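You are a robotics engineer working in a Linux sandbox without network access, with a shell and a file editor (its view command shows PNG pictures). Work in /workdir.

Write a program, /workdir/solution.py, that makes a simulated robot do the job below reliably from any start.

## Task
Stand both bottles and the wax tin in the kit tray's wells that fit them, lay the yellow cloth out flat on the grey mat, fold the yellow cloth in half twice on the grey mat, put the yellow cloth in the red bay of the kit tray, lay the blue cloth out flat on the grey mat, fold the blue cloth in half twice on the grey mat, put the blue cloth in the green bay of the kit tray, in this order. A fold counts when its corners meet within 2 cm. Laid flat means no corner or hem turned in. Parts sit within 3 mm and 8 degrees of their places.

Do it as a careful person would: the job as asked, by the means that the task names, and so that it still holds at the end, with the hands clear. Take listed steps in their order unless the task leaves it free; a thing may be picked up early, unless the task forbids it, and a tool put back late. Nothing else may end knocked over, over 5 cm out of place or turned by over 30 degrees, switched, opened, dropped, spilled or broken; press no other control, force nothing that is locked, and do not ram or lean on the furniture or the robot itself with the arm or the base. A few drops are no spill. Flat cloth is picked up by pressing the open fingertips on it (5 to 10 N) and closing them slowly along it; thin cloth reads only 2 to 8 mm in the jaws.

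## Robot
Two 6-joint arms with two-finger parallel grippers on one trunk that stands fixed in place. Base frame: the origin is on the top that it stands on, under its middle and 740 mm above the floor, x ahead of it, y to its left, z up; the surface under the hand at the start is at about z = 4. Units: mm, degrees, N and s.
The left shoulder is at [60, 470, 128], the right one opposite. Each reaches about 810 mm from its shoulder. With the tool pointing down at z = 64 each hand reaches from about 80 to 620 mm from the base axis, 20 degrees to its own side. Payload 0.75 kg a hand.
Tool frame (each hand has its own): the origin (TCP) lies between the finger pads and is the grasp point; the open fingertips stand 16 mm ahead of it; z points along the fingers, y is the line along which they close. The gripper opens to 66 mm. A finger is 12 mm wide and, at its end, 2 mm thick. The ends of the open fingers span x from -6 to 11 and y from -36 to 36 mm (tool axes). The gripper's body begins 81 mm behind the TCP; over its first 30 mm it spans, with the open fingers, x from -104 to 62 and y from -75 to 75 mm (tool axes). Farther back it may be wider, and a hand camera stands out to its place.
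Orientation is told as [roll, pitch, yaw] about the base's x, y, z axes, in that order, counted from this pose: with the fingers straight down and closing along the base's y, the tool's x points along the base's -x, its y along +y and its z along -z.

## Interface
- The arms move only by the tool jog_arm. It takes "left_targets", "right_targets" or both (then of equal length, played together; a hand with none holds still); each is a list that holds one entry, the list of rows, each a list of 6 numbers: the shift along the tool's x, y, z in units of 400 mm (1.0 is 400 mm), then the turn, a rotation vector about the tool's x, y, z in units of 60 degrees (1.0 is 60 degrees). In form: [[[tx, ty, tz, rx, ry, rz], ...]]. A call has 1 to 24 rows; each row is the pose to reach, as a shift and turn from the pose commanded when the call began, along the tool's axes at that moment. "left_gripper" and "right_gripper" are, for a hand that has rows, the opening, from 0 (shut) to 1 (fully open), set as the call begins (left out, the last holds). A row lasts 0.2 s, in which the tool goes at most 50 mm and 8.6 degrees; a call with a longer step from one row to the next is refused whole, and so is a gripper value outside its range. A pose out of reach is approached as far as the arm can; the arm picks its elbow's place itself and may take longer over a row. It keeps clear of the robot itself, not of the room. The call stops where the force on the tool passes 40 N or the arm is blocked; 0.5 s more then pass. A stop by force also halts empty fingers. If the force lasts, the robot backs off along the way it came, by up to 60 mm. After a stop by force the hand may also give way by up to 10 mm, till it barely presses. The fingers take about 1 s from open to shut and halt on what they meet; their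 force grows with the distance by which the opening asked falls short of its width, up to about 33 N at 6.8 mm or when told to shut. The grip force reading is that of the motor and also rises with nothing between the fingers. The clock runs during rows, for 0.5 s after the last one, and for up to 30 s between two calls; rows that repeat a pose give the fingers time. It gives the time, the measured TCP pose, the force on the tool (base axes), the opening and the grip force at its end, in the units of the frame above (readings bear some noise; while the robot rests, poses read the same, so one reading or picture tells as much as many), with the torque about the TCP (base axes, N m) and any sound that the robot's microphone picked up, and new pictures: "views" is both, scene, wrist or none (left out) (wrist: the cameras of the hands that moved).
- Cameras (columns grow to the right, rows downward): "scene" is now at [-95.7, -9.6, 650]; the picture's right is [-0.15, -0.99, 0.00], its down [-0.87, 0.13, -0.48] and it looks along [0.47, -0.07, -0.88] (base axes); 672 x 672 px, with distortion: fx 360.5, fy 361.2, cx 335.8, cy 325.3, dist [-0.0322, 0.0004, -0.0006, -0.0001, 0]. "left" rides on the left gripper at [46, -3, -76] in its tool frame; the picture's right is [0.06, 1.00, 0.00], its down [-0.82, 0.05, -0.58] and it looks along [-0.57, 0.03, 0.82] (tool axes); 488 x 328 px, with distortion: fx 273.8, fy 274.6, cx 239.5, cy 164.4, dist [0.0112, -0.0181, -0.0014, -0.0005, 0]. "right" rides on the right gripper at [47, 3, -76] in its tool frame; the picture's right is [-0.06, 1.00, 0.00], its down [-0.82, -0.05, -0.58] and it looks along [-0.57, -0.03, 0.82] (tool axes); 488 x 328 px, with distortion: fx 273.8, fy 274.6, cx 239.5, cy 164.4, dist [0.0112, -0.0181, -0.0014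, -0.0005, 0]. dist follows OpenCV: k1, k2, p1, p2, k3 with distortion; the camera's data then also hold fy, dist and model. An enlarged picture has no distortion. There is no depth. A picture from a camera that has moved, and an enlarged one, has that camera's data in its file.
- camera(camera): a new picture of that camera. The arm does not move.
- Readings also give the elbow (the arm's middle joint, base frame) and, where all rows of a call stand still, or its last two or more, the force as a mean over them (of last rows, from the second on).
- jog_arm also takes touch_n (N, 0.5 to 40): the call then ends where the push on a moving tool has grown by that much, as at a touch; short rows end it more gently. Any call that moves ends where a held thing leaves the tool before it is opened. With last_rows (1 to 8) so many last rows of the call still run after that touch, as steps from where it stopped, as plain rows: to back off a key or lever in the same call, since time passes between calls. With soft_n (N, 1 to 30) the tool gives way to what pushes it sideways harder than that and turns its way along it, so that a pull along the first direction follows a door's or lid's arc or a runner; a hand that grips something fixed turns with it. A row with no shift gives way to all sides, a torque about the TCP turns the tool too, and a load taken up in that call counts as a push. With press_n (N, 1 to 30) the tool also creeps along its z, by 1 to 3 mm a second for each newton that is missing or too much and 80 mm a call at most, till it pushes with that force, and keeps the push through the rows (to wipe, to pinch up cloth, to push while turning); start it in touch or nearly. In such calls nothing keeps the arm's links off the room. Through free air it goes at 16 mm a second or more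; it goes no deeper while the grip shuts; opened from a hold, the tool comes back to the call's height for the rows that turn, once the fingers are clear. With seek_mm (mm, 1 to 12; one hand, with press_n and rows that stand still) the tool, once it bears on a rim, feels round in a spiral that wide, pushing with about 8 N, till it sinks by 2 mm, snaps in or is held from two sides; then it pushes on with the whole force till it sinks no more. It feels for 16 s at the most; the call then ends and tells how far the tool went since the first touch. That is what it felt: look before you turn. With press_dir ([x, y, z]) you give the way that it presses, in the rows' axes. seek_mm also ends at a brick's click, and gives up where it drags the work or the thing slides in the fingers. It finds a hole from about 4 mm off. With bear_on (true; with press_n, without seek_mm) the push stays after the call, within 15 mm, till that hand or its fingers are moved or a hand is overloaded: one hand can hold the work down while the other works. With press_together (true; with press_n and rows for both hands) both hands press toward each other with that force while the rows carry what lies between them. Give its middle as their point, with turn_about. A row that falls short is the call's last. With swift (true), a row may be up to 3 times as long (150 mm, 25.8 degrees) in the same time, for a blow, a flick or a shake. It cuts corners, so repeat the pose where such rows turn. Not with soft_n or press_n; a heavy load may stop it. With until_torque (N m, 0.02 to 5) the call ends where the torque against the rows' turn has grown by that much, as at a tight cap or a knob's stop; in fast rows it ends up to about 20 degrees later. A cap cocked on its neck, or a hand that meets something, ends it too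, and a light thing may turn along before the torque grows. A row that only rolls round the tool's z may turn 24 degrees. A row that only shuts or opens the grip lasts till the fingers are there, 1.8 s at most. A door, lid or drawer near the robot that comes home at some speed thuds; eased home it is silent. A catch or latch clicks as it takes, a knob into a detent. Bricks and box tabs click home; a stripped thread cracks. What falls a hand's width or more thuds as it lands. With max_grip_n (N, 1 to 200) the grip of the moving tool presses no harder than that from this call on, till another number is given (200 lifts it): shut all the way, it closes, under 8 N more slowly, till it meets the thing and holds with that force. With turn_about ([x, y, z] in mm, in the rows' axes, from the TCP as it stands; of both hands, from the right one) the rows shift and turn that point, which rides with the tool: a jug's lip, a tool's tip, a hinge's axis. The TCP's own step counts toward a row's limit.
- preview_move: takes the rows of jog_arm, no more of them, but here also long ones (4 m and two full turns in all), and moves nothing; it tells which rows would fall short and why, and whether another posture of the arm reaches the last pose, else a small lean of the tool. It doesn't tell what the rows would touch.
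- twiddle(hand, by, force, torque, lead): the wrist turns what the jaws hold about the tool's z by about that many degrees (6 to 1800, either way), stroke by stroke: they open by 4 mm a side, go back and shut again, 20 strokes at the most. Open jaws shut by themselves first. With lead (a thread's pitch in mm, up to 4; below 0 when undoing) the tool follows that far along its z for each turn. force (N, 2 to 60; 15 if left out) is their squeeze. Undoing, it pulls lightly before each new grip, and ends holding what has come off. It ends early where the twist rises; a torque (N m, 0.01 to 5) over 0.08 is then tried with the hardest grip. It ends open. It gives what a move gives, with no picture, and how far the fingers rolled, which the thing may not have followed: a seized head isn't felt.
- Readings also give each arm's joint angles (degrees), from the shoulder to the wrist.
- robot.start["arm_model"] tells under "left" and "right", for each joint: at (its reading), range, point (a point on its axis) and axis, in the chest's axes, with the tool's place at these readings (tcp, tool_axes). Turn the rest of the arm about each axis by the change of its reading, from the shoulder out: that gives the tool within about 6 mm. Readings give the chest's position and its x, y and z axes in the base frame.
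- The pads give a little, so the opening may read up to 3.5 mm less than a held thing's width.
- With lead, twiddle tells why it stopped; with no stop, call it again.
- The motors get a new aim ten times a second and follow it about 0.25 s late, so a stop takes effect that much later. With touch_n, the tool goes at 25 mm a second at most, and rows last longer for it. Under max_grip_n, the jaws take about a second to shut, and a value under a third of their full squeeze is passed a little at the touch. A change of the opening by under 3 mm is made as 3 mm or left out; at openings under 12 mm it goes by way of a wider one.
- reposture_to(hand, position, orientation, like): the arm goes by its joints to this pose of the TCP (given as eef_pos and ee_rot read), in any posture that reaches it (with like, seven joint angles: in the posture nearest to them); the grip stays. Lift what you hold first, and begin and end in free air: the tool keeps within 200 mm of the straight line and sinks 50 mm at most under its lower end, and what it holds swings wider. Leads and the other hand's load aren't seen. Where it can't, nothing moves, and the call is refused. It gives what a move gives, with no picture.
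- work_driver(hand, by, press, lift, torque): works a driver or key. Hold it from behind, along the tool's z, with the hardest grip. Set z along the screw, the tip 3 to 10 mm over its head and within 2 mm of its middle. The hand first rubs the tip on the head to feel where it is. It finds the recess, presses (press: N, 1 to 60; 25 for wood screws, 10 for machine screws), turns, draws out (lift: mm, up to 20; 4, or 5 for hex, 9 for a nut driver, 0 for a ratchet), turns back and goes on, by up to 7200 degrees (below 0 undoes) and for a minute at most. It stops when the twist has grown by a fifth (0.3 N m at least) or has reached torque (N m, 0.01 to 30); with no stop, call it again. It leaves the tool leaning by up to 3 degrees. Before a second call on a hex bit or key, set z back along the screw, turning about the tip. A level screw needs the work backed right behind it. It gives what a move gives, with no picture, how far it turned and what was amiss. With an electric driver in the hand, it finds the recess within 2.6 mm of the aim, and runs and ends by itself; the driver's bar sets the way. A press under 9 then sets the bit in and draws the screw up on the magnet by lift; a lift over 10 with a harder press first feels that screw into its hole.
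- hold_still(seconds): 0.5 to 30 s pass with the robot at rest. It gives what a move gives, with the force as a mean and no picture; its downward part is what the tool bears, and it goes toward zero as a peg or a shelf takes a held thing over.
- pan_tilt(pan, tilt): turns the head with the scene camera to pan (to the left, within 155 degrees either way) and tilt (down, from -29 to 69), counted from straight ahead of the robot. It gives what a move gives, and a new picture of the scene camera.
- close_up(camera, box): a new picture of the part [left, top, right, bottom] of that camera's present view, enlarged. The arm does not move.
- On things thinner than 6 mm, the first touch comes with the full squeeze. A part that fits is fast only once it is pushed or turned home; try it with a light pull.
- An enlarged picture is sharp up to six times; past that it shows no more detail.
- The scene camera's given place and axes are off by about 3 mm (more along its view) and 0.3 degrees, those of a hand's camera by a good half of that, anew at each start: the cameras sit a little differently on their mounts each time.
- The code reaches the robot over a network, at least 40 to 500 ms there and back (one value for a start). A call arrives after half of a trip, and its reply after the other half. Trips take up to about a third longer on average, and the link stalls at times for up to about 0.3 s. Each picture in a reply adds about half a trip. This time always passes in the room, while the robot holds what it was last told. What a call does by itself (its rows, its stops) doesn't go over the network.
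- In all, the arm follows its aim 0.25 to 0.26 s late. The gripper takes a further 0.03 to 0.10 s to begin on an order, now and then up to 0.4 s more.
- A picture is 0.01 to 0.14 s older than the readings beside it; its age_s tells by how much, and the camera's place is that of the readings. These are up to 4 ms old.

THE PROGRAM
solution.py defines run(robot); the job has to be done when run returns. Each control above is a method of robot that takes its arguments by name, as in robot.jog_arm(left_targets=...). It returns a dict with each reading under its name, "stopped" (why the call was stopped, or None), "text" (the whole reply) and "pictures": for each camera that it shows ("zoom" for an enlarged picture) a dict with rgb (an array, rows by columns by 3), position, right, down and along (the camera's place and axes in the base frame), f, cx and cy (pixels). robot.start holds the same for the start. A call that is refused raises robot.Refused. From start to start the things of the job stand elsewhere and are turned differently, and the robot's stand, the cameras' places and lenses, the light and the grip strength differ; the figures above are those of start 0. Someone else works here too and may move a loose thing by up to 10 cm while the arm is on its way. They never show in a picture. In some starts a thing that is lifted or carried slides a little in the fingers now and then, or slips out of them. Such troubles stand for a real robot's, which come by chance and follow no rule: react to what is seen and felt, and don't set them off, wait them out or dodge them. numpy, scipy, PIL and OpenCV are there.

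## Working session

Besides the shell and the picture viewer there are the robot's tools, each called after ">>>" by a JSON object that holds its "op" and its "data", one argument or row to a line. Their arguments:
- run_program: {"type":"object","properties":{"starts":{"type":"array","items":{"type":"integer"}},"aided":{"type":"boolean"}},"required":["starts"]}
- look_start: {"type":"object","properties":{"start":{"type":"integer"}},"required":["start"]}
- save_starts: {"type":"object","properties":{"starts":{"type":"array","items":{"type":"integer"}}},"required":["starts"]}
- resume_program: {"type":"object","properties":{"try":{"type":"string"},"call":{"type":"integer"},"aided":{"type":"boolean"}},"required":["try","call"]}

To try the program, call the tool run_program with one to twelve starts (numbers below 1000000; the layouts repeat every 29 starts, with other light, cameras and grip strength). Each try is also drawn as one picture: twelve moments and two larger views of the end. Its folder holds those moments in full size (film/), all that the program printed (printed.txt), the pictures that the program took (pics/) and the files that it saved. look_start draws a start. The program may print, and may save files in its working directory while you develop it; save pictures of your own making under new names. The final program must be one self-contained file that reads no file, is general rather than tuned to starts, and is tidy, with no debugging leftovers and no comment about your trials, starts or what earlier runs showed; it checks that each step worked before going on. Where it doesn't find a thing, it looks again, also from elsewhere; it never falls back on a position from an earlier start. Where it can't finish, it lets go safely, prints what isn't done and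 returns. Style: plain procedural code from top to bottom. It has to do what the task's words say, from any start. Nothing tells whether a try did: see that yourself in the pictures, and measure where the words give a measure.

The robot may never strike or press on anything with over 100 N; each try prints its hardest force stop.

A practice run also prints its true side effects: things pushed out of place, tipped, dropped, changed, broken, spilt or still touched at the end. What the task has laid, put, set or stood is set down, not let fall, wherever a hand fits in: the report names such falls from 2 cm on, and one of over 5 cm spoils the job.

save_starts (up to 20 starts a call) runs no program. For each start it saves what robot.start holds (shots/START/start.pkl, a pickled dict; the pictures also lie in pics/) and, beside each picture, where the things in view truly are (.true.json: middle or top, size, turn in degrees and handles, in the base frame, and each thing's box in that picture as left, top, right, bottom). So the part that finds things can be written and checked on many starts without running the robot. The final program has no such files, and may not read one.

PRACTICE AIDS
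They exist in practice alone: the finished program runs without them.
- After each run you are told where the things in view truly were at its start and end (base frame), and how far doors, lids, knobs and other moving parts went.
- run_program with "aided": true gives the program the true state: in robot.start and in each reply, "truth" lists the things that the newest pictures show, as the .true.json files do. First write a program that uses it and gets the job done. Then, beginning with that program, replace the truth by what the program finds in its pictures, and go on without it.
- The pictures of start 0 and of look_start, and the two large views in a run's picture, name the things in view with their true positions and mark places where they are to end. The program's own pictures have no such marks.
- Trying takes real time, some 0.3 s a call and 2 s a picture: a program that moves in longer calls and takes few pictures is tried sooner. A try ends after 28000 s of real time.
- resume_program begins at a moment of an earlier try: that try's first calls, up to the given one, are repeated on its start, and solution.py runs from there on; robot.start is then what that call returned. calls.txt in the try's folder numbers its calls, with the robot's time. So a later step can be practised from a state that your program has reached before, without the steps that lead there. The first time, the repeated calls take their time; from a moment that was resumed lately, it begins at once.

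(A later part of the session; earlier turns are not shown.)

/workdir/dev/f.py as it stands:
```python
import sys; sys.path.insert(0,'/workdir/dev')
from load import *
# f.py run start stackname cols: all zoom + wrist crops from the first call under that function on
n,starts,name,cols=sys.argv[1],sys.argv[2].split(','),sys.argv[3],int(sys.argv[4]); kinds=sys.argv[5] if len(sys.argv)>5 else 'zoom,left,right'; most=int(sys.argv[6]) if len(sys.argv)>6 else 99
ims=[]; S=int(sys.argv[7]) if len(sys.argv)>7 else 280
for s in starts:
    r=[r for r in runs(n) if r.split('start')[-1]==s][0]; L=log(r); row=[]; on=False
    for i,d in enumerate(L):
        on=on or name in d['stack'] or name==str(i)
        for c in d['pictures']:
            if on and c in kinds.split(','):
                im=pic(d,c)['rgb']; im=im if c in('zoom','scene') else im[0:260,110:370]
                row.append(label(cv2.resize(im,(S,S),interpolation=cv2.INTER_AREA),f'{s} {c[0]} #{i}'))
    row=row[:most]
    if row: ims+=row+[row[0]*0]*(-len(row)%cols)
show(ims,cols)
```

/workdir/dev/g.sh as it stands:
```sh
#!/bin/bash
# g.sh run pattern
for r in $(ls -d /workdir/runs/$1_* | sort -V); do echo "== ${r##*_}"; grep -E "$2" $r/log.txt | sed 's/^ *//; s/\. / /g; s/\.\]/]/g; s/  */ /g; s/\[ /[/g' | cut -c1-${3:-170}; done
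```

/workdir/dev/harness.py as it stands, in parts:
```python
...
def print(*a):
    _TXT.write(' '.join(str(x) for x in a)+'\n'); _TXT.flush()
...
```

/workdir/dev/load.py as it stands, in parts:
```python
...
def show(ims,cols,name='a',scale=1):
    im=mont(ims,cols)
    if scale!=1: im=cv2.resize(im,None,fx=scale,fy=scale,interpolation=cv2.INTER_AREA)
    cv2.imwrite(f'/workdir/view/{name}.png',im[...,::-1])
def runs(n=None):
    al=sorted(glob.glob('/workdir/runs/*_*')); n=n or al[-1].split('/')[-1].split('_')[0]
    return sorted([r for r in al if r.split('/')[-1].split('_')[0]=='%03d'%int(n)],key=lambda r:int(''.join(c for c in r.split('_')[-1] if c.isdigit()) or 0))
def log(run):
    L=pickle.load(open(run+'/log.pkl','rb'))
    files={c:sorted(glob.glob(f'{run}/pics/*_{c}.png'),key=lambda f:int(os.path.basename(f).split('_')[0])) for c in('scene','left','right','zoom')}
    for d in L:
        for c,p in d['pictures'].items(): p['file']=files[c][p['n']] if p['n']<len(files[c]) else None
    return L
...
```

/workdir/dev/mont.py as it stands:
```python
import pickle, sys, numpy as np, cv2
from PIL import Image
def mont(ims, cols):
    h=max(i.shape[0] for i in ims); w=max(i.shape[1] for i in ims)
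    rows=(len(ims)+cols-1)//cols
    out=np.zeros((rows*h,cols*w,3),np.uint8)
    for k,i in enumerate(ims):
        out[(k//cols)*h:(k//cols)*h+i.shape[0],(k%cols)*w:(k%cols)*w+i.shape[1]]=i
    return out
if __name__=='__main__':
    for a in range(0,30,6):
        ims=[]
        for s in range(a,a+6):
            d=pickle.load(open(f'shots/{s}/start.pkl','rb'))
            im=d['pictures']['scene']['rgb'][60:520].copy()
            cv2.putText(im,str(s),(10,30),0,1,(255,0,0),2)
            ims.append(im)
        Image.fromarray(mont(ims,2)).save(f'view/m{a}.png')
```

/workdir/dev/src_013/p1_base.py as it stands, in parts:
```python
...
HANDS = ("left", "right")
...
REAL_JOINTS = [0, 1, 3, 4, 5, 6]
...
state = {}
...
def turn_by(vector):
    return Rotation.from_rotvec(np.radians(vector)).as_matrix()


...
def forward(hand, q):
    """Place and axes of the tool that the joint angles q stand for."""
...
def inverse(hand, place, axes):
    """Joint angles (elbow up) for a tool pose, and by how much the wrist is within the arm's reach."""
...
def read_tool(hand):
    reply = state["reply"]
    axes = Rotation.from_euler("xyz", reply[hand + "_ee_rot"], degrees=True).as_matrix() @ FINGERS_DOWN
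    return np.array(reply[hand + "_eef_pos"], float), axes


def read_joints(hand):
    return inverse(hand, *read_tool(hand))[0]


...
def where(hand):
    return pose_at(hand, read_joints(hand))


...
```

View /workdir/view/a.png

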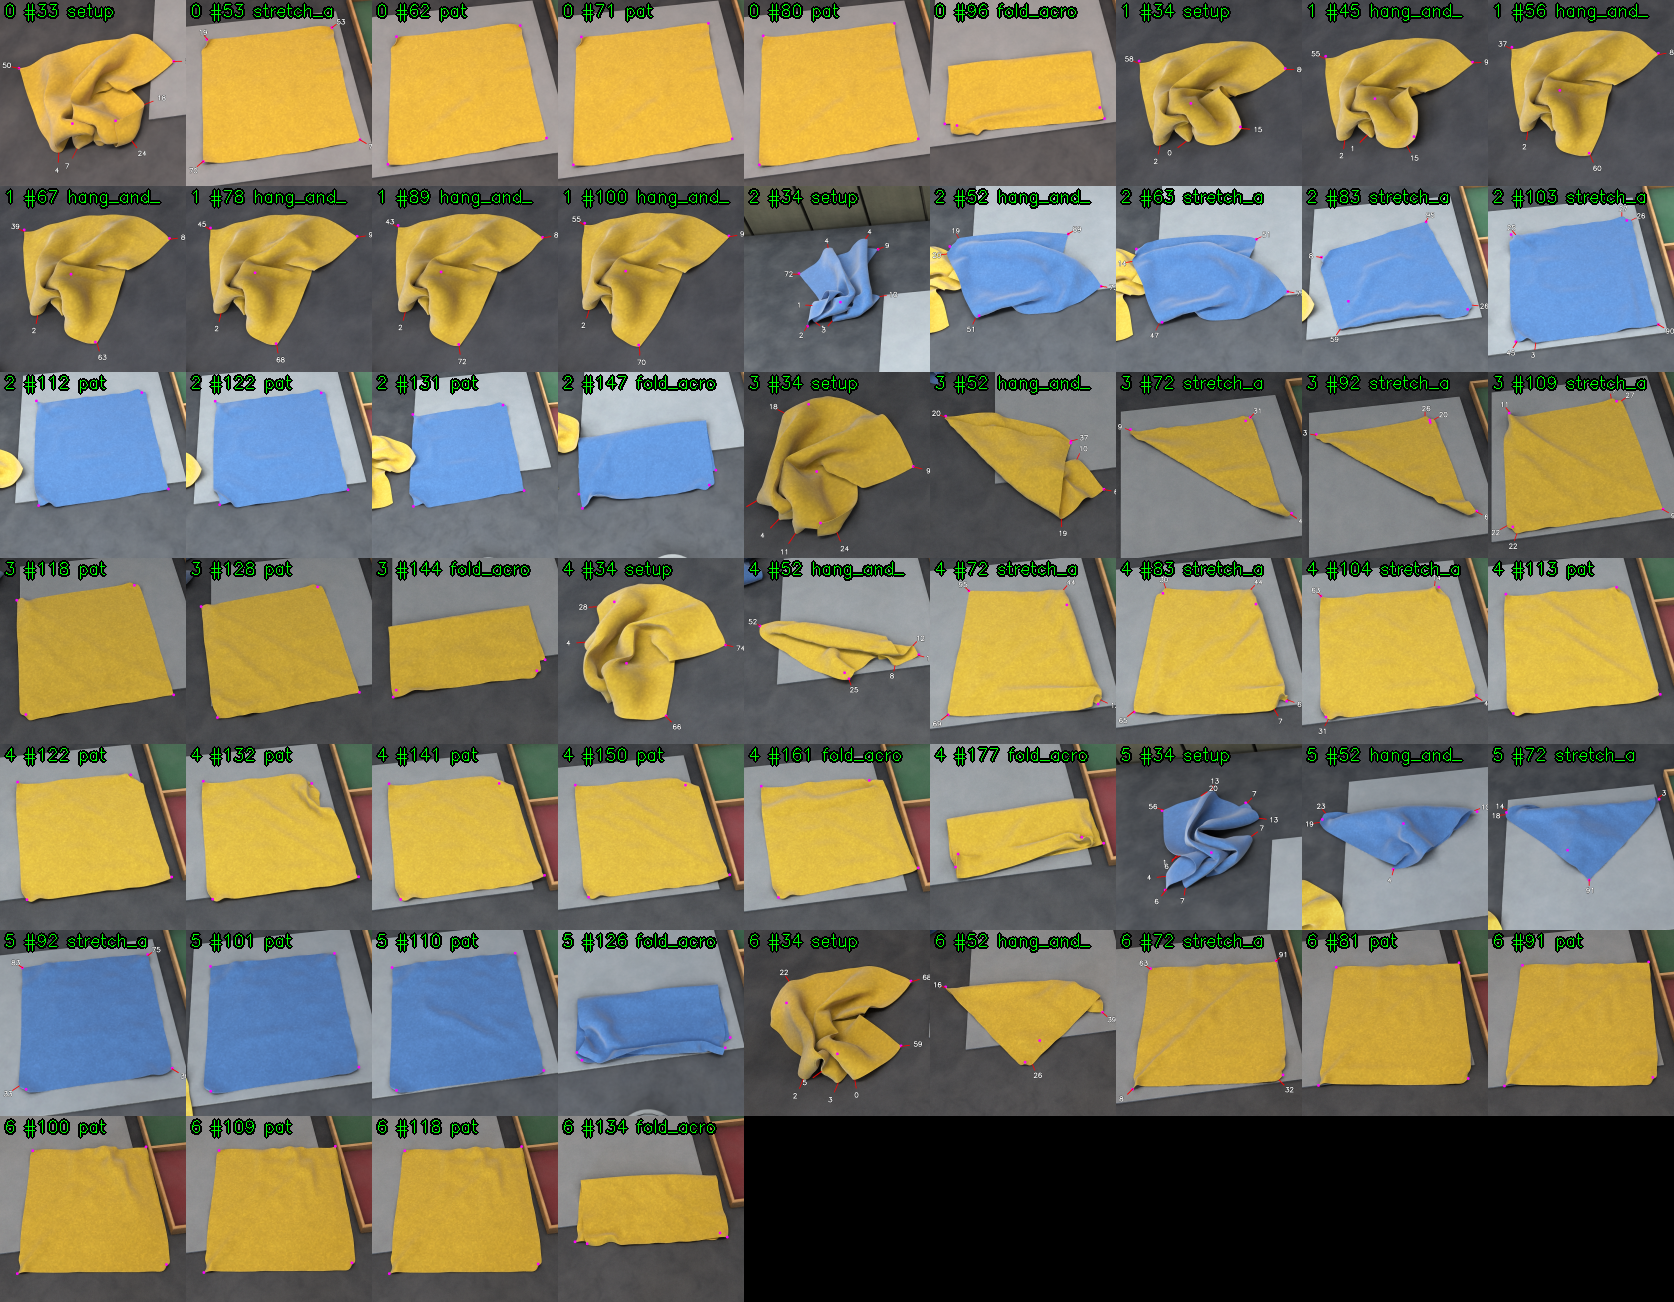

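```bash
cd /workdir; sed -n '/hang_and_trail/p' runs/016_start1/log.txt | head -10 | cut -c1-170; grep -E "fold_across" runs/016_start0/log.txt runs/016_start5/log.txt | sed 's/.*txt://; s/fold_across>//; s/ w=[0-9]*//; s/  */ /g; s/\[ /[/g' | cut -c1-200; python3 dev/f.py 16 0,5,6,10 fold_across 6 left,right,zoom 5 280
```

```text
#35 spread>hang_and_trail>pinch>travel  t=67.3 w=2 |l n8 [319.6 234.4  96.2  -8.6   0.4  -1.4] F[-3.1, 3.0, 1.5] g34.0/0.0
#36 hang_and_trail>pinch>descend>move  t=68.3 w=1 |l n2 [321.3 233.2  50.1  -8.4   0.4  -0.6] F[0.5, -0.9, 3.8] g34.0/0.0
#37 hang_and_trail>pinch>descend>move  t=69.1 w=1 |l n1 [319.1 235.8  29.4  -8.4   0.1   0.2] F[1.6, -1.0, 4.1] g34.0/0.0
#38 hang_and_trail>pinch>descend>move  t=70.0 w=2 |l n2 [318.7 234.2  16.7  -8.5   0.2   0.2] F[1.4, -0.6, 14.8] g34.3/0.4
#39 hang_and_trail>pinch>press>stay  t=71.2 w=3 |l n3 [318.7 234.5  16.8  -8.5   0.1   0.3] F[0.4, -0.3, 3.7] g34.0/0.4
#40 hang_and_trail>pinch>press>stay  t=72.8 w=6 left:7 |l n2 [319.9 234.5  16.9  -8.3   0.4   0.1] F[-0.3, 1.7, 7.3] g0.0/25.4
#41 spread>hang_and_trail>let_go>stay  t=74.4 w=7 |l n3 [318.6 233.4  16.8  -8.4   0.3  -0. ] F[1.6, -1.3, 7.1] g23.8/0.0
#42 hang_and_trail>let_go>rise>move  t=75.8 w=6 |l n4 [314.2 237.5  84.1  -8.2  -1.    1.2] F[-0.2, -0.2, -6.7] g24.1/0.1
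#46 spread>hang_and_trail>pinch>travel  t=81.6 w=2 |l n8 [314.8 231.5  82.6  -3.8  -0.9   0.7] F[-4.5, 5.0, 0.0] g34.0/0.2
#47 hang_and_trail>pinch>descend>move  t=82.3 w=1 |l n1 [324.5 223.3  51.2  -3.    0.5  -0.5] F[1.6, -0.9, 3.6] g34.0/0.0
#81 pinch>travel t=174.8 |l n16 [437.7 79.5 84.4 90.6 -0.5 0.4] F[-11.6, 11.3, -2.0] g31.0/0.1 |r n16 [443.9 -114.2 86.2 -89. -0.7 -1. ] F[-11.4, -10.7, -1.6] g31.0/0.1
#82 pinch>descend>move t=175.8 |l n1 [444.8 72.6 57.6 91. 0.5 -0.6] F[2.1, -2.0, 4.2] g31.0/0.1 |r n1 [449.4 -105. 57. -89.6 0.5 0.6] F[2.0, 1.4, 3.9] g31.0/0.1
#83 pinch>descend>move t=177.2 |l n2 [442.5 75.7 33.3 91. 0.2 -0. ] F[2.3, -1.9, 4.1] g31.0/0.0 |r n2 [445.3 -106.8 32.7 -89.3 -0.1 -0.1] F[3.0, 2.0, 3.6] g31.0/0.0
#84 pinch>descend>move t=178.4 |l n2 [442.3 76.4 21.4 90.9 0.3 -0. ] F[6.4, -6.6, 11.2] g31.3/1.1 |r n2 [445.3 -106.4 21.8 -89. 0.2 0.1] F[4.5, 4.6, 11.9] g31.7/1.9
#85 pinch>press>stay t=179.9 |l n3 [442.3 76.5 21.5 90.9 0.3 -0. ] F[4.3, -4.1, 8.6] g31.3/1.2 |r n3 [445.3 -106.4 21.9 -88.8 0.2 0.1] F[0.3, -0.1, 6.4] g31.3/1.6
#86 pinch>press>stay t=182.3 right:10 left:11 |l n2 [439.7 73.1 21.6 90.8 0.3 -0.3] F[-1.7, 1.0, 10.5] g1.8/32.5 |r n2 [442.5 -102.9 22. -88.6 0.3 0.2] F[3.1, 4.3, 8.7] g1.8/33.2
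#87 through>move t=187.9 |l n22 [212.7 81.4 38.6 90.8 -0.1 0.7] F[4.3, -11.8, -0.3] g1.8/32.5 |r n22 [218.5 -101.1 43.7 -89. 0. -0. ] F[2.5, 9.6, 0.8] g1.8/32.8
#88 set_down>descend>move t=189.0 |l n1 [213. 80.8 36.4 91. 0.1 0.1] F[3.5, -9.8, 1.3] g1.8/32.7 |r n1 [219. -101.3 37.9 -89. 0.2 0.3] F[0.2, 3.9, 4.1] g1.8/32.9
#89 set_down>descend>move t=190.4 |l n2 [212.1 79.8 30.8 91.1 0.1 -0.7] F[1.3, -6.0, 4.3] g1.8/33.0 |r n2 [218.8 -102.5 26.3 -88.9 0.1 -0.1] F[-0.1, 0.2, 2.9] g1.8/33.2
#90 set_down>stay t=192.4 |l n1 [211.9 79.3 30.7 91. 0.1 -0.8] F[-0.3, -0.9, 0.0] g12.6/0.1 |r n1 [222.9 -105.2 25.5 -89.4 -0. -0.3] F[-1.1, -2.3, 2.0] g12.6/0.0
#91 set_down>move t=193.9 |l n3 [191.3 83.9 21.7 91.1 -0.4 0.7] F[4.5, -10.6, -1.3] g12.6/0.4 |r n3 [208.4 -107. 22.3 -90. -0.2 -1.1] F[5.4, 9.9, 1.9] g13.0/1.0
#92 set_down>press>stay t=195.0 right:11 left:12 |l n1 [191.4 83.8 21.6 91.1 -0.3 0.6] F[3.9, -10.4, -0.5] g12.6/0.3 |r n1 [208.3 -106.9 22.2 -90. -0.1 -1.1] F[5.2, 8.7, 3.8] g13.0/0.8
#93 set_down>rise>move t=196.9 |l n4 [188.6 87. 94.2 91.2 -0.5 1.3] F[0.6, 0.6, -6.4] g12.6/0.0 |r n4 [202.6 -110.9 92.2 -89.3 -0.7 -2. ] F[0.0, 0.3, -7.3] g12.6/0.1
#111 pinch>travel t=208.9 |l n16 [373.4 71.8 82. 88.8 -1. 1. ] F[-9.1, 11.5, -0.8] g31.0/0.1 |r n16 [375.3 -112.1 86.7 -90.3 -0.9 -0.7] F[-7.2, -9.3, -0.5] g31.0/0.0
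#112 pinch>descend>move t=209.7 |l n1 [385.9 65.7 57.2 89.6 0.2 -0.5] F[1.3, -2.1, 3.2] g31.0/0.1 |r n1 [386. -104.4 56.8 -90.6 0.5 0.8] F[1.4, 1.5, 5.1] g31.0/0.1
#113 pinch>descend>move t=210.8 |l n2 [384.6 69.4 34.5 89.8 0.4 -0.1] F[2.5, -2.5, 3.3] g31.0/0.1 |r n2 [382.8 -110.1 32. -90.5 0.1 0.1] F[1.0, 2.4, 3.9] g31.0/0.1
#114 pinch>descend>move t=212.0 |l n3 [384.9 69.3 21.5 89.4 0.1 0.2] F[1.9, -1.6, 12.7] g31.3/0.5 |r n3 [383.1 -109.8 21.6 -90.4 0.2 0.1] F[-0.7, -0.8, 10.5] g31.3/1.1
#115 pinch>press>stay t=213.2 |l n3 [384.9 69.3 21.5 89.4 0.1 0.2] F[-0.1, 2.0, 9.4] g31.3/1.6 |r n3 [383.1 -109.9 21.6 -90.4 0.2 0.1] F[0.9, 1.7, 8.2] g31.3/1.2
#116 pinch>press>stay t=215.2 right:12 left:14 |l n2 [385.8 69.2 21.4 89.6 0. -0.1] F[0.3, -0.6, 9.7] g0.5/32.8 |r n2 [381.8 -109.2 21.4 -90.5 -0. 0.1] F[-0.4, 0.5, 8.9] g1.6/33.2
#117 through>move t=220.4 |l n22 [161.6 70.6 45.5 84.1 0. 0.2] F[0.5, -3.7, 3.6] g0.4/32.5 |r n22 [162.4 -109.5 45.5 -86.1 0.2 -0.1] F[0.7, 3.4, 3.9] g1.6/32.7
#118 set_down>descend>move t=221.3 |l n1 [160.4 70.3 34.7 84.1 0. 0. ] F[1.2, -3.7, 4.0] g0.5/33.2 |r n1 [158.5 -109.6 34.5 -85.1 0.3 0.1] F[1.0, 2.3, 3.8] g1.6/33.1
#119 set_down>descend>move t=222.3 |l n1 [159. 70.1 26.7 83.9 0.1 -0.1] F[0.4, -2.9, 4.3] g0.5/32.9 |r n1 [158.9 -108.3 26.2 -85.1 0.2 -0.2] F[0.2, 0.1, 3.2] g1.6/33.0
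#120 set_down>stay t=223.4 |l n1 [159. 70.9 25.3 83.9 0.1 -0.2] F[1.8, -3.5, 4.5] g13.4/0.1 |r n1 [157.6 -108.5 24.7 -84.9 -0.2 -0.3] F[0.9, 3.4, 2.6] g12.6/0.1
#121 set_down>move t=224.6 |l n3 [145.4 73.5 21.8 84.5 0. 0.4] F[2.9, -10.4, 2.7] g13.7/1.2 |r n3 [141.6 -110.8 22.6 -85.2 -0.2 -0.8] F[2.5, 10.0, 0.6] g12.8/0.8
#122 set_down>press>stay t=225.4 right:13 left:15 |l n1 [145.5 73.5 21.8 84.5 0. 0.3] F[3.5, -11.0, 3.0] g13.7/1.1 |r n1 [141.6 -110.6 22.4 -85.2 -0.1 -0.7] F[3.2, 7.5, 1.5] g12.8/0.3
#123 set_down>rise>move t=226.9 |l n4 [138.7 78.3 91.7 83.8 -0.3 1.7] F[0.3, -0.4, -6.0] g13.5/0.0 |r n4 [137.4 -115. 95. -84.9 -0.4 -1.8] F[1.3, -0.4, -6.2] g12.6/0.1
```

View /workdir/view/a.png

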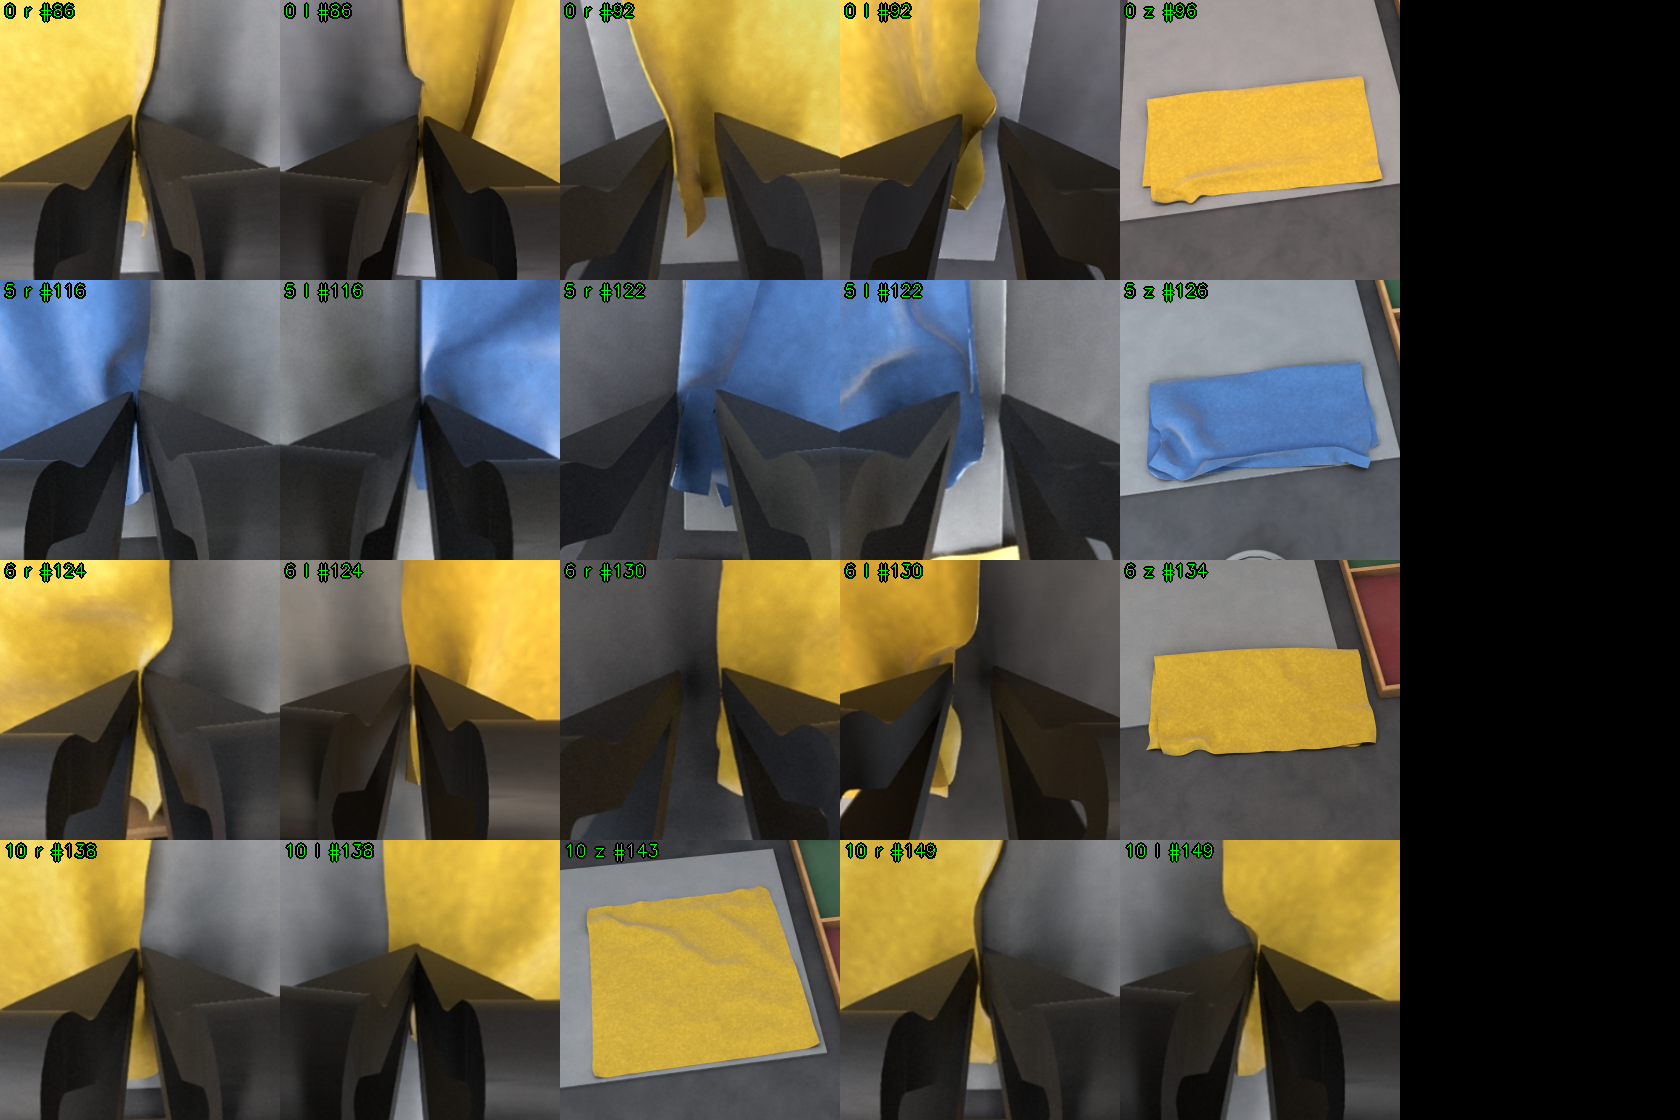

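```bash
cd /workdir; cat > dev/fr.py <<'E'
from tips import *
rows=[]
for r in runs(16)[:12]:
    L=log(r); st=pickle.loads(L[3]['state']); state.update(st)
    for h in HANDS:
        state['reply']=L[0]; C=read_tool(h); q=inverse(h,*C)[0]; sign=np.zeros(6); first=True; qm=q
        for i,d in enumerate(L[1:],1):
            if d['what']!='jog_arm' or h+'_targets' not in d['args']: continue
            if d['stopped'] or 'press_n' in d['args']: break
            C0=C; q0=q
            for row in d['args'][h+'_targets'][0]:
                C=(C0[0]+C0[1]@np.array(row[:3])*400,C0[1]@turn_by(np.array(row[3:])*60))
                qn=inverse(h,*C)[0]; dq=qn-q; sign=np.where(np.abs(dq)>0.02,np.sign(dq),sign); q=qn
            state['reply']=d; qm=read_joints(h)
            rows.append((int(r.split('start')[-1]),h=='left',i,q,qm-q,sign.copy(),q-q0,np.array(d[h+'_joint angles'])[REAL_JOINTS]-qm))
print(list(L[5].keys()))
import itertools
for s,hl in((0,0),(0,1),(1,1)):
    print(s,hl)
    for x in rows:
        if x[0]==s and x[1]==hl and np.abs(x[6]).max()>0: print(x[2],x[3].round(),x[4],x[6].round())
E
cd dev; python3 fr.py | sed 's/\. / /g; s/  */ /g'; grep -m1 -A3 "STOP" ../runs/016_start0/log.txt | head -2 | cut -c1-400; python3 - <<'E'
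from load import *
L=log('/workdir/runs/016_start0'); print([d['stopped'] for d in L if d.get('stopped')][0])
E
```

```text
['stopped', 'time', 'left_eef_pos', 'left_ee_rot', 'left_ft_force', 'left_torque', 'left_finger_gap', 'left_gripper_force', 'left_joint angles', 'left_elbow', 'right_eef_pos', 'right_ee_rot', 'right_ft_force', 'right_torque', 'right_finger_gap', 'right_gripper_force', 'right_joint angles', 'right_elbow', "right joints allow a turn about the tool's z of", 'chest position', 'chest axes', 'head pan, tilt', 'truth', 'pictures', 'what', 'args', 'wall', 'stack', 'state']
0 0
1 [ 9 -33 112 0 101 -0.] [-0.29 -0.15 0.21 0.51 -0.06 -0.33] [-41 -40 39 0 0 -50.]
5 [ 10 -4 100 17 94 60.] [-0.31 -0.56 0.94 0.11 -0.18 -0.4 ] [ 1 29 -11 17 -7 60.]
7 [ 21 -8 111 0 77 21.] [-0.34 0.56 -0.3 0.7 0.13 0.1 ] [ 11 -4 10 -17 -17 -39.]
9 [ 27 -14 114 -8 93 -33.] [-0.32 0.53 -0.21 0.57 -0.43 0.14] [ 6 -6 3 -8 16 -53.]
11 [47 -3 92 -0 86 2.] [-0.14 -0.61 0.62 -0.16 0.59 -0.13] [ 21 11 -21 8 -7 35.]
13 [ 54 13 66 -8 109 -48.] [-0.04 -0.38 0.44 0.17 -0.03 0.22] [ 7 16 -27 -7 23 -50.]
15 [ 46 -15 107 -23 78 -111.] [-0.1 0.51 -0.52 0.47 0.21 -0.28] [ -8 -28 42 -16 -30 -63.]
17 [ 12 -33 112 -3 100 0.] [-0.68 0.12 -0.13 0.66 -0.59 -0.92] [-34 -18 5 20 22 111.]
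34 [ 80 55 32 -28 78 59.] [ 0.41 -0.51 1.33 -0.31 0.27 -0.16] [ 68 89 -80 -25 -22 59.]
35 [ 80 57 36 -28 72 62.] [ 0.22 -0.13 -0.56 -0.28 0.54 -0.26] [-0 1 4 0 -6 3.]
36 [ 80 57 40 -28 69 64.] [ 0.03 -0.01 -0.49 -0.4 0.26 -0.1 ] [ 0 0 4 -0 -3 1.]
37 [ 80 58 42 -29 67 65.] [-0.13 -0.29 -1.03 -0.46 0.81 -0.28] [ 0 1 2 -0 -2 1.]
0 1
1 [ 9 -33 112 0 101 0.] [-0.81 0.13 -0.21 0.82 -0.11 -0.59] [-46 -67 69 -0 -3 -55.]
18 [51 25 44 25 97 98.] [-0.02 -0.62 0.64 -0.23 0.08 -0.4 ] [ 42 58 -68 25 -4 98.]
20 [60 16 62 5 93 60.] [-0.11 0.81 -0.38 0.19 0.34 0.36] [ 8 -9 19 -20 -4 -37.]
22 [65 6 72 -1 98 15.] [-0.15 0.68 -0.33 0.03 -0.15 0.26] [ 6 -10 9 -6 4 -45.]
24 [ 56 32 43 6 97 -33.] [ 0.09 -0.89 1 -0.25 -0.15 0.15] [ -9 26 -29 7 -1 -48.]
26 [ 83 14 77 -28 82 -44.] [ 0.14 0.99 -0.36 -0.05 0.28 0.27] [ 27 -18 34 -33 -14 -12.]
28 [ 72 25 46 -27 101 -110.] [ 0.2 -0.84 1.34 -0.29 -0.72 0.25] [-11 11 -31 1 19 -65.]
30 [ 16 -27 105 -2 100 -12.] [-0.84 -0.02 0.13 0.71 -0.15 -1.05] [-56 -52 59 25 -1 98.]
31 [ 9 -33 112 1 100 -0.] [-1.2 -0.12 0.18 0.6 -0.29 -1.44] [-7 -7 7 3 -0 12.]
34 [ 31 -13 133 1 59 11.] [-0.46 -0.9 -0.08 0.62 -0.13 -0.7 ] [ 22 20 21 0 -41 11.]
35 [ 31 -8 137 0 50 12.] [-0.54 -0.6 -0.79 1.15 0.47 -1.04] [ 0 5 4 -1 -9 0.]
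36 [ 31 -5 139 -0 45 12.] [-0.26 -0.62 -0.37 0.89 0.06 -0.56] [ 0 2 2 -1 -5 0.]
37 [ 31 -3 140 -0 42 12.] [-0.02 -1.24 -0.46 0.62 0.08 -0.7 ] [-0 3 1 0 -3 -1.]
1 1
1 [ 9 -33 112 -0 101 0.] [-0.99 -0.27 0.21 0.82 -0.23 -0.58] [-45 -64 63 -0 -1 -54.]
19 [45 -1 89 29 67 80.] [-0.16 -0.9 0.92 -0.16 0.41 -0.32] [ 36 32 -23 29 -34 80.]
21 [53 23 52 5 98 55.] [-0.21 -0.73 0.75 0.47 -0.36 0.18] [ 8 23 -36 -23 31 -25.]
23 [58 10 67 -1 99 8.] [-0.12 0.75 -0.38 0.14 -0.08 0.11] [ 4 -13 14 -6 1 -47.]
25 [ 55 31 45 1 92 -35.] [ 0.06 -0.75 0.89 -0.04 0.06 0.05] [ -3 22 -22 2 -7 -42.]
27 [ 77 13 79 -28 77 -49.] [ 0.14 0.91 -0.35 -0.03 0.34 0.21] [ 22 -18 34 -29 -15 -15.]
29 [ 62 8 74 -21 78 -113.] [ 0.02 0.5 0.76 -0.02 -0.15 0.36] [-15 -5 -5 7 0 -63.]
31 [ 15 -28 106 2 97 -18.] [-1.03 -0.1 0.1 0.83 -0.44 -1.17] [-47 -36 32 22 19 95.]
32 [ 7 -34 112 5 100 -2.] [-1.32 -0.3 0.25 0.85 -0.58 -1.58] [-8 -6 5 4 3 16.]
35 [ 41 3 113 5 62 33.] [-0.34 -0.83 0.17 0.53 0.38 -0.66] [ 34 37 1 -0 -38 35.]
36 [ 42 8 116 4 54 34.] [-0.45 -0.89 -0.19 0.8 0.07 -0.94] [ 0 5 4 -1 -8 1.]
37 [ 42 10 118 4 51 34.] [-0.45 -0.73 -0.31 0.59 0.11 -0.8 ] [ 0 2 2 -0 -3 0.]
38 [ 42 12 119 4 48 34.] [-0.18 -0.91 -0.71 0.26 0.67 -0.43] [ 0 2 1 0 -3 -0.]
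#143 trial>scoop  t=274.3 w=2 |l n1 [247.1 119.4  22.   -2.5  -1.5 -19.3] F[2.3, -3.5, -2.4] g13.7/0.0 |r n1 [ 233.  -132.6   23.5   -3.6    0.5   20. ] F[-0.2, 1.3, -1.4] g19.8/0.0 STOP stopped in row 1 (right hand): the force on the tool passed its limit at 40 N (the reading
#144 trial>scoop  t=275.6 w=4 |l n1 [248.3 103.   22.6  -2.1  -1.1 -20. ] F[4.1, -9.4, 0.5] g1.8/33.1 |r n1 [ 234.9 -123.5   23.3   -4.6    0.7   19.8] F[4.6, 8.4, -1.7] g17.3/0.0 STOP stopped in row 1 (right hand): the force on the tool passed its limit at 40 N (the reading
stopped in row 1 (right hand): the force on the tool passed its limit at 40 N (the readings are from after the stop); the commanded pose is now the measured one
```

```bash
cd /workdir; cat > dev/fr.py <<'E'
from tips import *
def jac(h,q):
    p,a=forward(h,q); J=[]
    for j in range(6):
        p2,a2=forward(h,q+0.01*np.eye(6)[j]); J.append(np.r_[(p2-p)/1000,Rotation.from_matrix(a2@a.T).as_rotvec()]/np.radians(0.01))
    return np.array(J)
rows=[]
for r in runs(16)+runs(13):
    L=log(r); st=pickle.loads(L[3]['state']); state.update(st)
    for h in HANDS:
        state['reply']=L[0]; C=read_tool(h); q=inverse(h,*C)[0]; sign=np.zeros(6); first=True; qm=q
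        for i,d in enumerate(L[1:],1):
            if d['what']!='jog_arm' or h+'_targets' not in d['args']: continue
            if d['stopped'] or 'press_n' in d['args']: break
            C0=C; q0=q
            for row in d['args'][h+'_targets'][0]:
                C=(C0[0]+C0[1]@np.array(row[:3])*400,C0[1]@turn_by(np.array(row[3:])*60))
                qn=inverse(h,*C)[0]; dq=qn-q; sign=np.where(np.abs(dq)>0.02,np.sign(dq),sign); q=qn
            state['reply']=d; qm=read_joints(h)
            if C[0][2]<32: break
            tau=-jac(h,qm)@np.r_[d[h+'_ft_force'],d[h+'_torque']]
            rows.append(dict(s=int(r.split('start')[-1])+100*('013' in r),h=h,i=i,q=q,e=q-qm,sign=sign.copy(),dq=q-q0,tau=tau,grav=jac(h,qm)[:,2]))
import matplotlib; matplotlib.use('Agg'); import matplotlib.pyplot as plt
f,ax=plt.subplots(3,6,figsize=(18,9))
for j in range(6):
    R=[x for x in rows if abs(x['dq'][j])>2]; e=np.array([x['e'][j] for x in R]); t=np.array([x['tau'][j] for x in R]); sg=np.array([x['sign'][j] for x in R]); q=np.array([x['q'][j] for x in R])
    ax[0,j].scatter(t,e,c=sg,s=6,cmap='coolwarm'); ax[1,j].scatter(q,e,c=sg,s=6,cmap='coolwarm'); ax[2,j].scatter([x['s']%100+(x['s']>99)*12+0.4*(x['h']=='left') for x in R],t,c=sg,s=6,cmap='coolwarm')
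    k=np.polyfit(t,e,1); print(j,k,np.std(e-np.polyval(k,t)),e[sg>0].mean(),e[sg<0].mean(),e[sg>0].std(),e[sg<0].std())
plt.tight_layout(); plt.savefig('/workdir/view/a.png',dpi=80)
pickle.dump(rows,open('/tmp/fr.pkl','wb'))
E
cd dev; python3 fr.py 2>&1 | tail -8
```

```text
Traceback (most recent call last):
  File "/workdir/dev/fr.py", line 23, in <module>
    import matplotlib; matplotlib.use('Agg'); import matplotlib.pyplot as plt
    ^^^^^^^^^^^^^^^^^
ModuleNotFoundError: No module named 'matplotlib'
```

```bash
cd /workdir/dev; cat > plot.py <<'E'
import numpy as np,cv2
def scatter(x,y,c=None,size=280,title=''):
    im=np.full((size,size,3),255,np.uint8); x=np.asarray(x,float); y=np.asarray(y,float)
    x0,x1,y0,y1=x.min(),x.max()+1e-9,y.min(),y.max()+1e-9
    P=lambda a,b:(int(15+(a-x0)/(x1-x0)*(size-30)),int(size-15-(b-y0)/(y1-y0)*(size-40)))
    cv2.line(im,P(x0,0),P(x1,0),(190,190,190)); cv2.line(im,P(0,y0),P(0,y1),(190,190,190))
    for i in range(len(x)): cv2.circle(im,P(x[i],y[i]),2,(0,0,0) if c is None else (220,0,0) if c[i]>0 else (0,0,220),-1)
    cv2.putText(im,f'{title} x {x0:.3g}..{x1:.3g} y {y0:.3g}..{y1:.3g}',(2,12),0,0.4,(0,0,0),1); return im
E
python3 - <<'E'
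s=open('fr.py').read()
a=s.index('import matplotlib'); 
s=s[:a]+'''from plot import scatter
A=[];B=[];C=[]
for j in range(6):
    R=[x for x in rows if abs(x['dq'][j])>2]; e=np.array([x['e'][j] for x in R]); t=np.array([x['tau'][j] for x in R]); sg=np.array([x['sign'][j] for x in R]); q=np.array([x['q'][j] for x in R])
    A.append(scatter(t,e,sg,title='tau')); B.append(scatter(q,e,sg,title='q')); C.append(scatter([x['s']%100+(x['s']>99)*12+0.4*(x['h']=='left') for x in R],t,sg,title='start'))
    k=np.polyfit(t,e,1); print(j,k,np.array([np.std(e-np.polyval(k,t)),e[sg>0].mean(),e[sg<0].mean(),e[sg>0].std(),e[sg<0].std()]))
show(A+B+C,6)
pickle.dump(rows,open('/tmp/fr.pkl','wb'))
'''
open('fr.py','w').write(s)
E
python3 fr.py
```

```text
0 [0.16 0.2 ] [0.51 0.02 0.37 0.29 0.67]
1 [-0.11 -0.05] [ 0.65  0.49 -0.44  0.47  0.46]
2 [ 0.15 -0.23] [ 0.56  0.16 -0.75  0.49  0.62]
3 [ 0.24 -0.07] [ 0.53 -0.03 -0.1   0.62  0.43]
4 [ 0.02 -0.  ] [ 0.44  0.38 -0.22  0.25  0.38]
5 [2.01 0.14] [ 0.62  0.53 -0.16  0.64  0.41]
```

View /workdir/view/a.png

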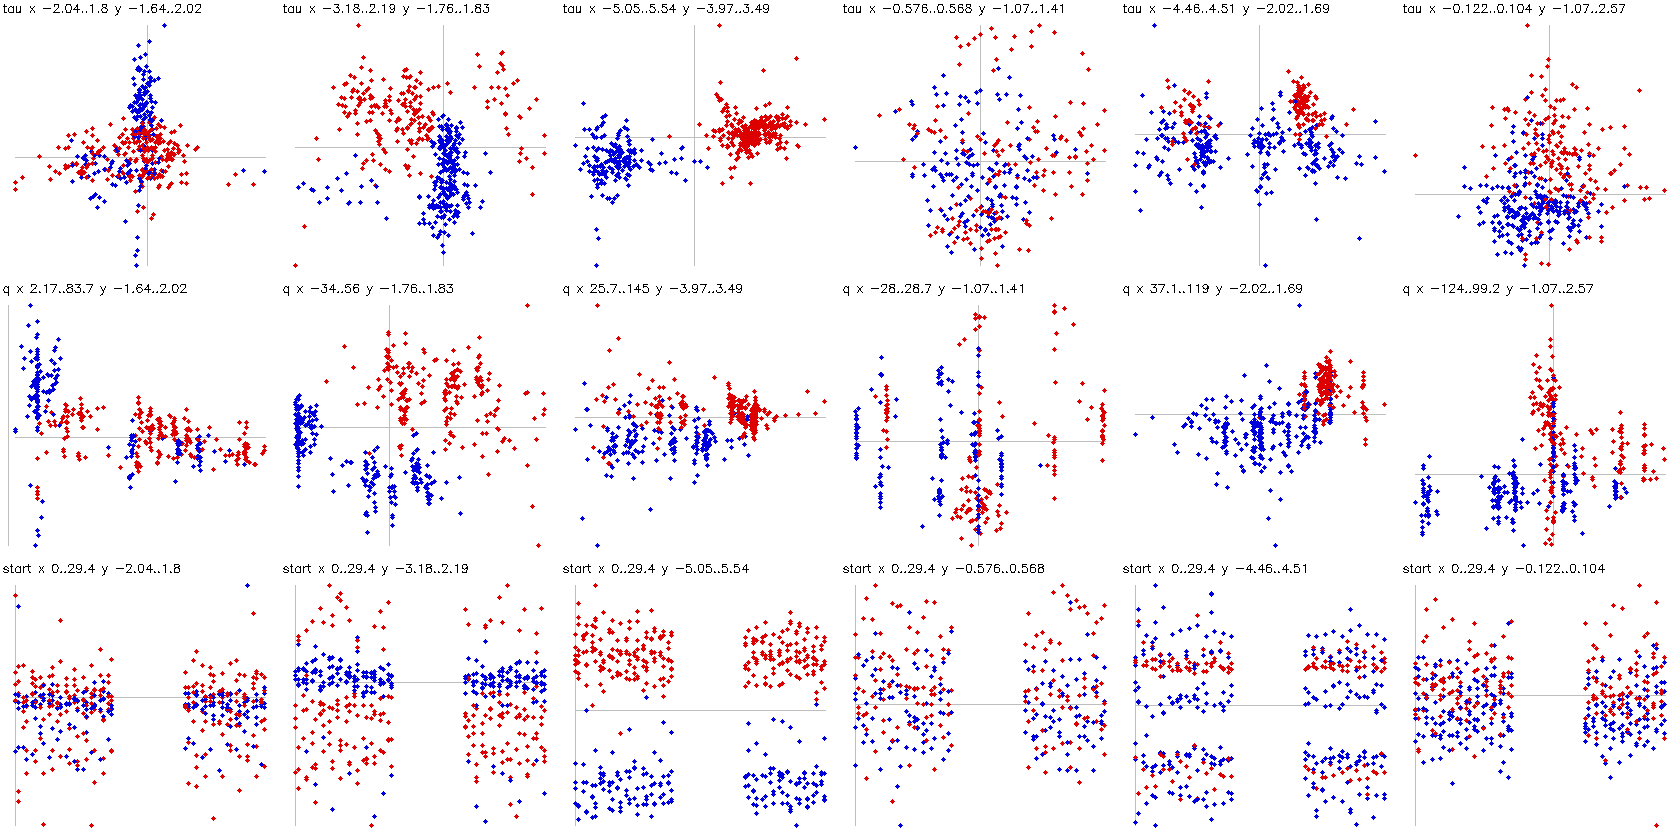

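```bash
cd /workdir; python3 dev/f.py 16 1 hang_and_trail 6 left 6 280; cp view/a.png /tmp/a1.png; python3 dev/f.py 16 10,2,8,4,0 fold_along 10 right,zoom 10 168; python3 -c "
import cv2,numpy as np
cv2.imwrite('view/a.png',np.vstack([cv2.imread('/tmp/a1.png'),cv2.imread('view/a.png')]))"; dev/g.sh 016 "STOWED|TRUTH" 200 | grep -v "==" | head -20
```

```text
TRUTH yellow cloth [[221.0, 123.0, 10.0], [202.0, -123.0, 10.0], [201.0, 10.0, 101.0], [199.0, 95.0, 26.0]] 0.43 105.0
STOWED [[240.10361719986622, -195.41027533439052, 44.0], [192.10361719986622, -343.4102753343905, 6.0], [235.10361719986622, -207.41027533439052, 39.0], [222.10361719986622, -221.41027533439052, 40.0]
TRUTH blue cloth [[183.0, 8.0, 85.0], [156.0, 9.0, 75.0], [151.0, 130.0, 1.0], [168.0, 134.0, 2.0]] 0.34 87.0
STOWED [[254.08064445727382, -267.6653288578424, 14.0], [253.08064445727382, -247.6653288578424, 8.0], [249.08064445727382, -235.6653288578424, 7.0], [270.0806444572738, -235.6653288578424, 9.0]] 36.1
TRUTH yellow cloth [[270.0, 13.0, 17.0], [252.0, 7.0, 5.0], [261.0, -131.0, 39.0], [265.0, -82.0, 52.0]] 0.25 72.0
STOWED [[440.1138461568666, -234.00308344490716, 14.0], [458.1138461568666, -234.00308344490716, 6.0], [443.1138461568666, -253.00308344490716, 36.0], [468.1138461568666, -242.00308344490716, 15.0]] 3
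TRUTH blue cloth [[149.0, -28.0, 82.0], [136.0, 7.0, 73.0], [126.0, 100.0, 9.0], [146.0, 94.0, 5.0]] 0.33 90.0
STOWED [[328.54539297087615, -269.62645380568506, 9.0], [367.54539297087615, -154.62645380568506, 12.0], [417.54539297087615, -124.62645380568506, 5.0], [400.54539297087615, -251.62645380568506, 6.0]]
TRUTH yellow cloth [[187.0, -55.0, 98.0], [191.0, 55.0, 1.0], [203.0, 67.0, 2.0], [162.0, -162.0, 11.0]] 0.39 98.0
STOWED [[301.86513728956, -218.83529519127757, 36.0], [285.86513728956, -213.83529519127757, 16.0], [291.86513728956, -207.83529519127757, 27.0], [262.86513728956, -365.83529519127757, 6.0]] 162.00617
TRUTH yellow cloth [[116.0, -95.0, 1.0], [146.0, 138.0, 1.0], [112.0, 123.0, 1.0], [136.0, 27.0, 86.0]] 0.44 95.0
STOWED [[182.58134692529507, -369.53332580651727, 17.0], [286.58134692529507, -233.53332580651727, 30.0], [254.58134692529507, -244.53332580651727, 34.0], [277.58134692529507, -253.53332580651727, 29.
TRUTH blue cloth [[165.0, -21.0, 73.0], [154.0, -6.0, 66.0], [142.0, 85.0, 2.0], [166.0, 85.0, 1.0]] 0.31 92.0
STOWED [[249.02379557930954, -294.83279576129945, 15.0], [232.02379557930954, -287.83279576129945, 7.0], [232.02379557930954, -281.83279576129945, 6.0], [253.02379557930954, -282.83279576129945, 6.0]]
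TRUTH yellow cloth [[245.0, -55.0, 101.0], [244.0, -42.0, 93.0], [236.0, 82.0, 14.0], [237.0, 82.0, 10.0]] 0.33 107.0
STOWED [[429.18297055811763, -228.88469979421865, 13.0], [438.18297055811763, -236.88469979421865, 14.0], [429.18297055811763, -231.88469979421865, 8.0], [435.18297055811763, -230.88469979421865, 7.0]
```

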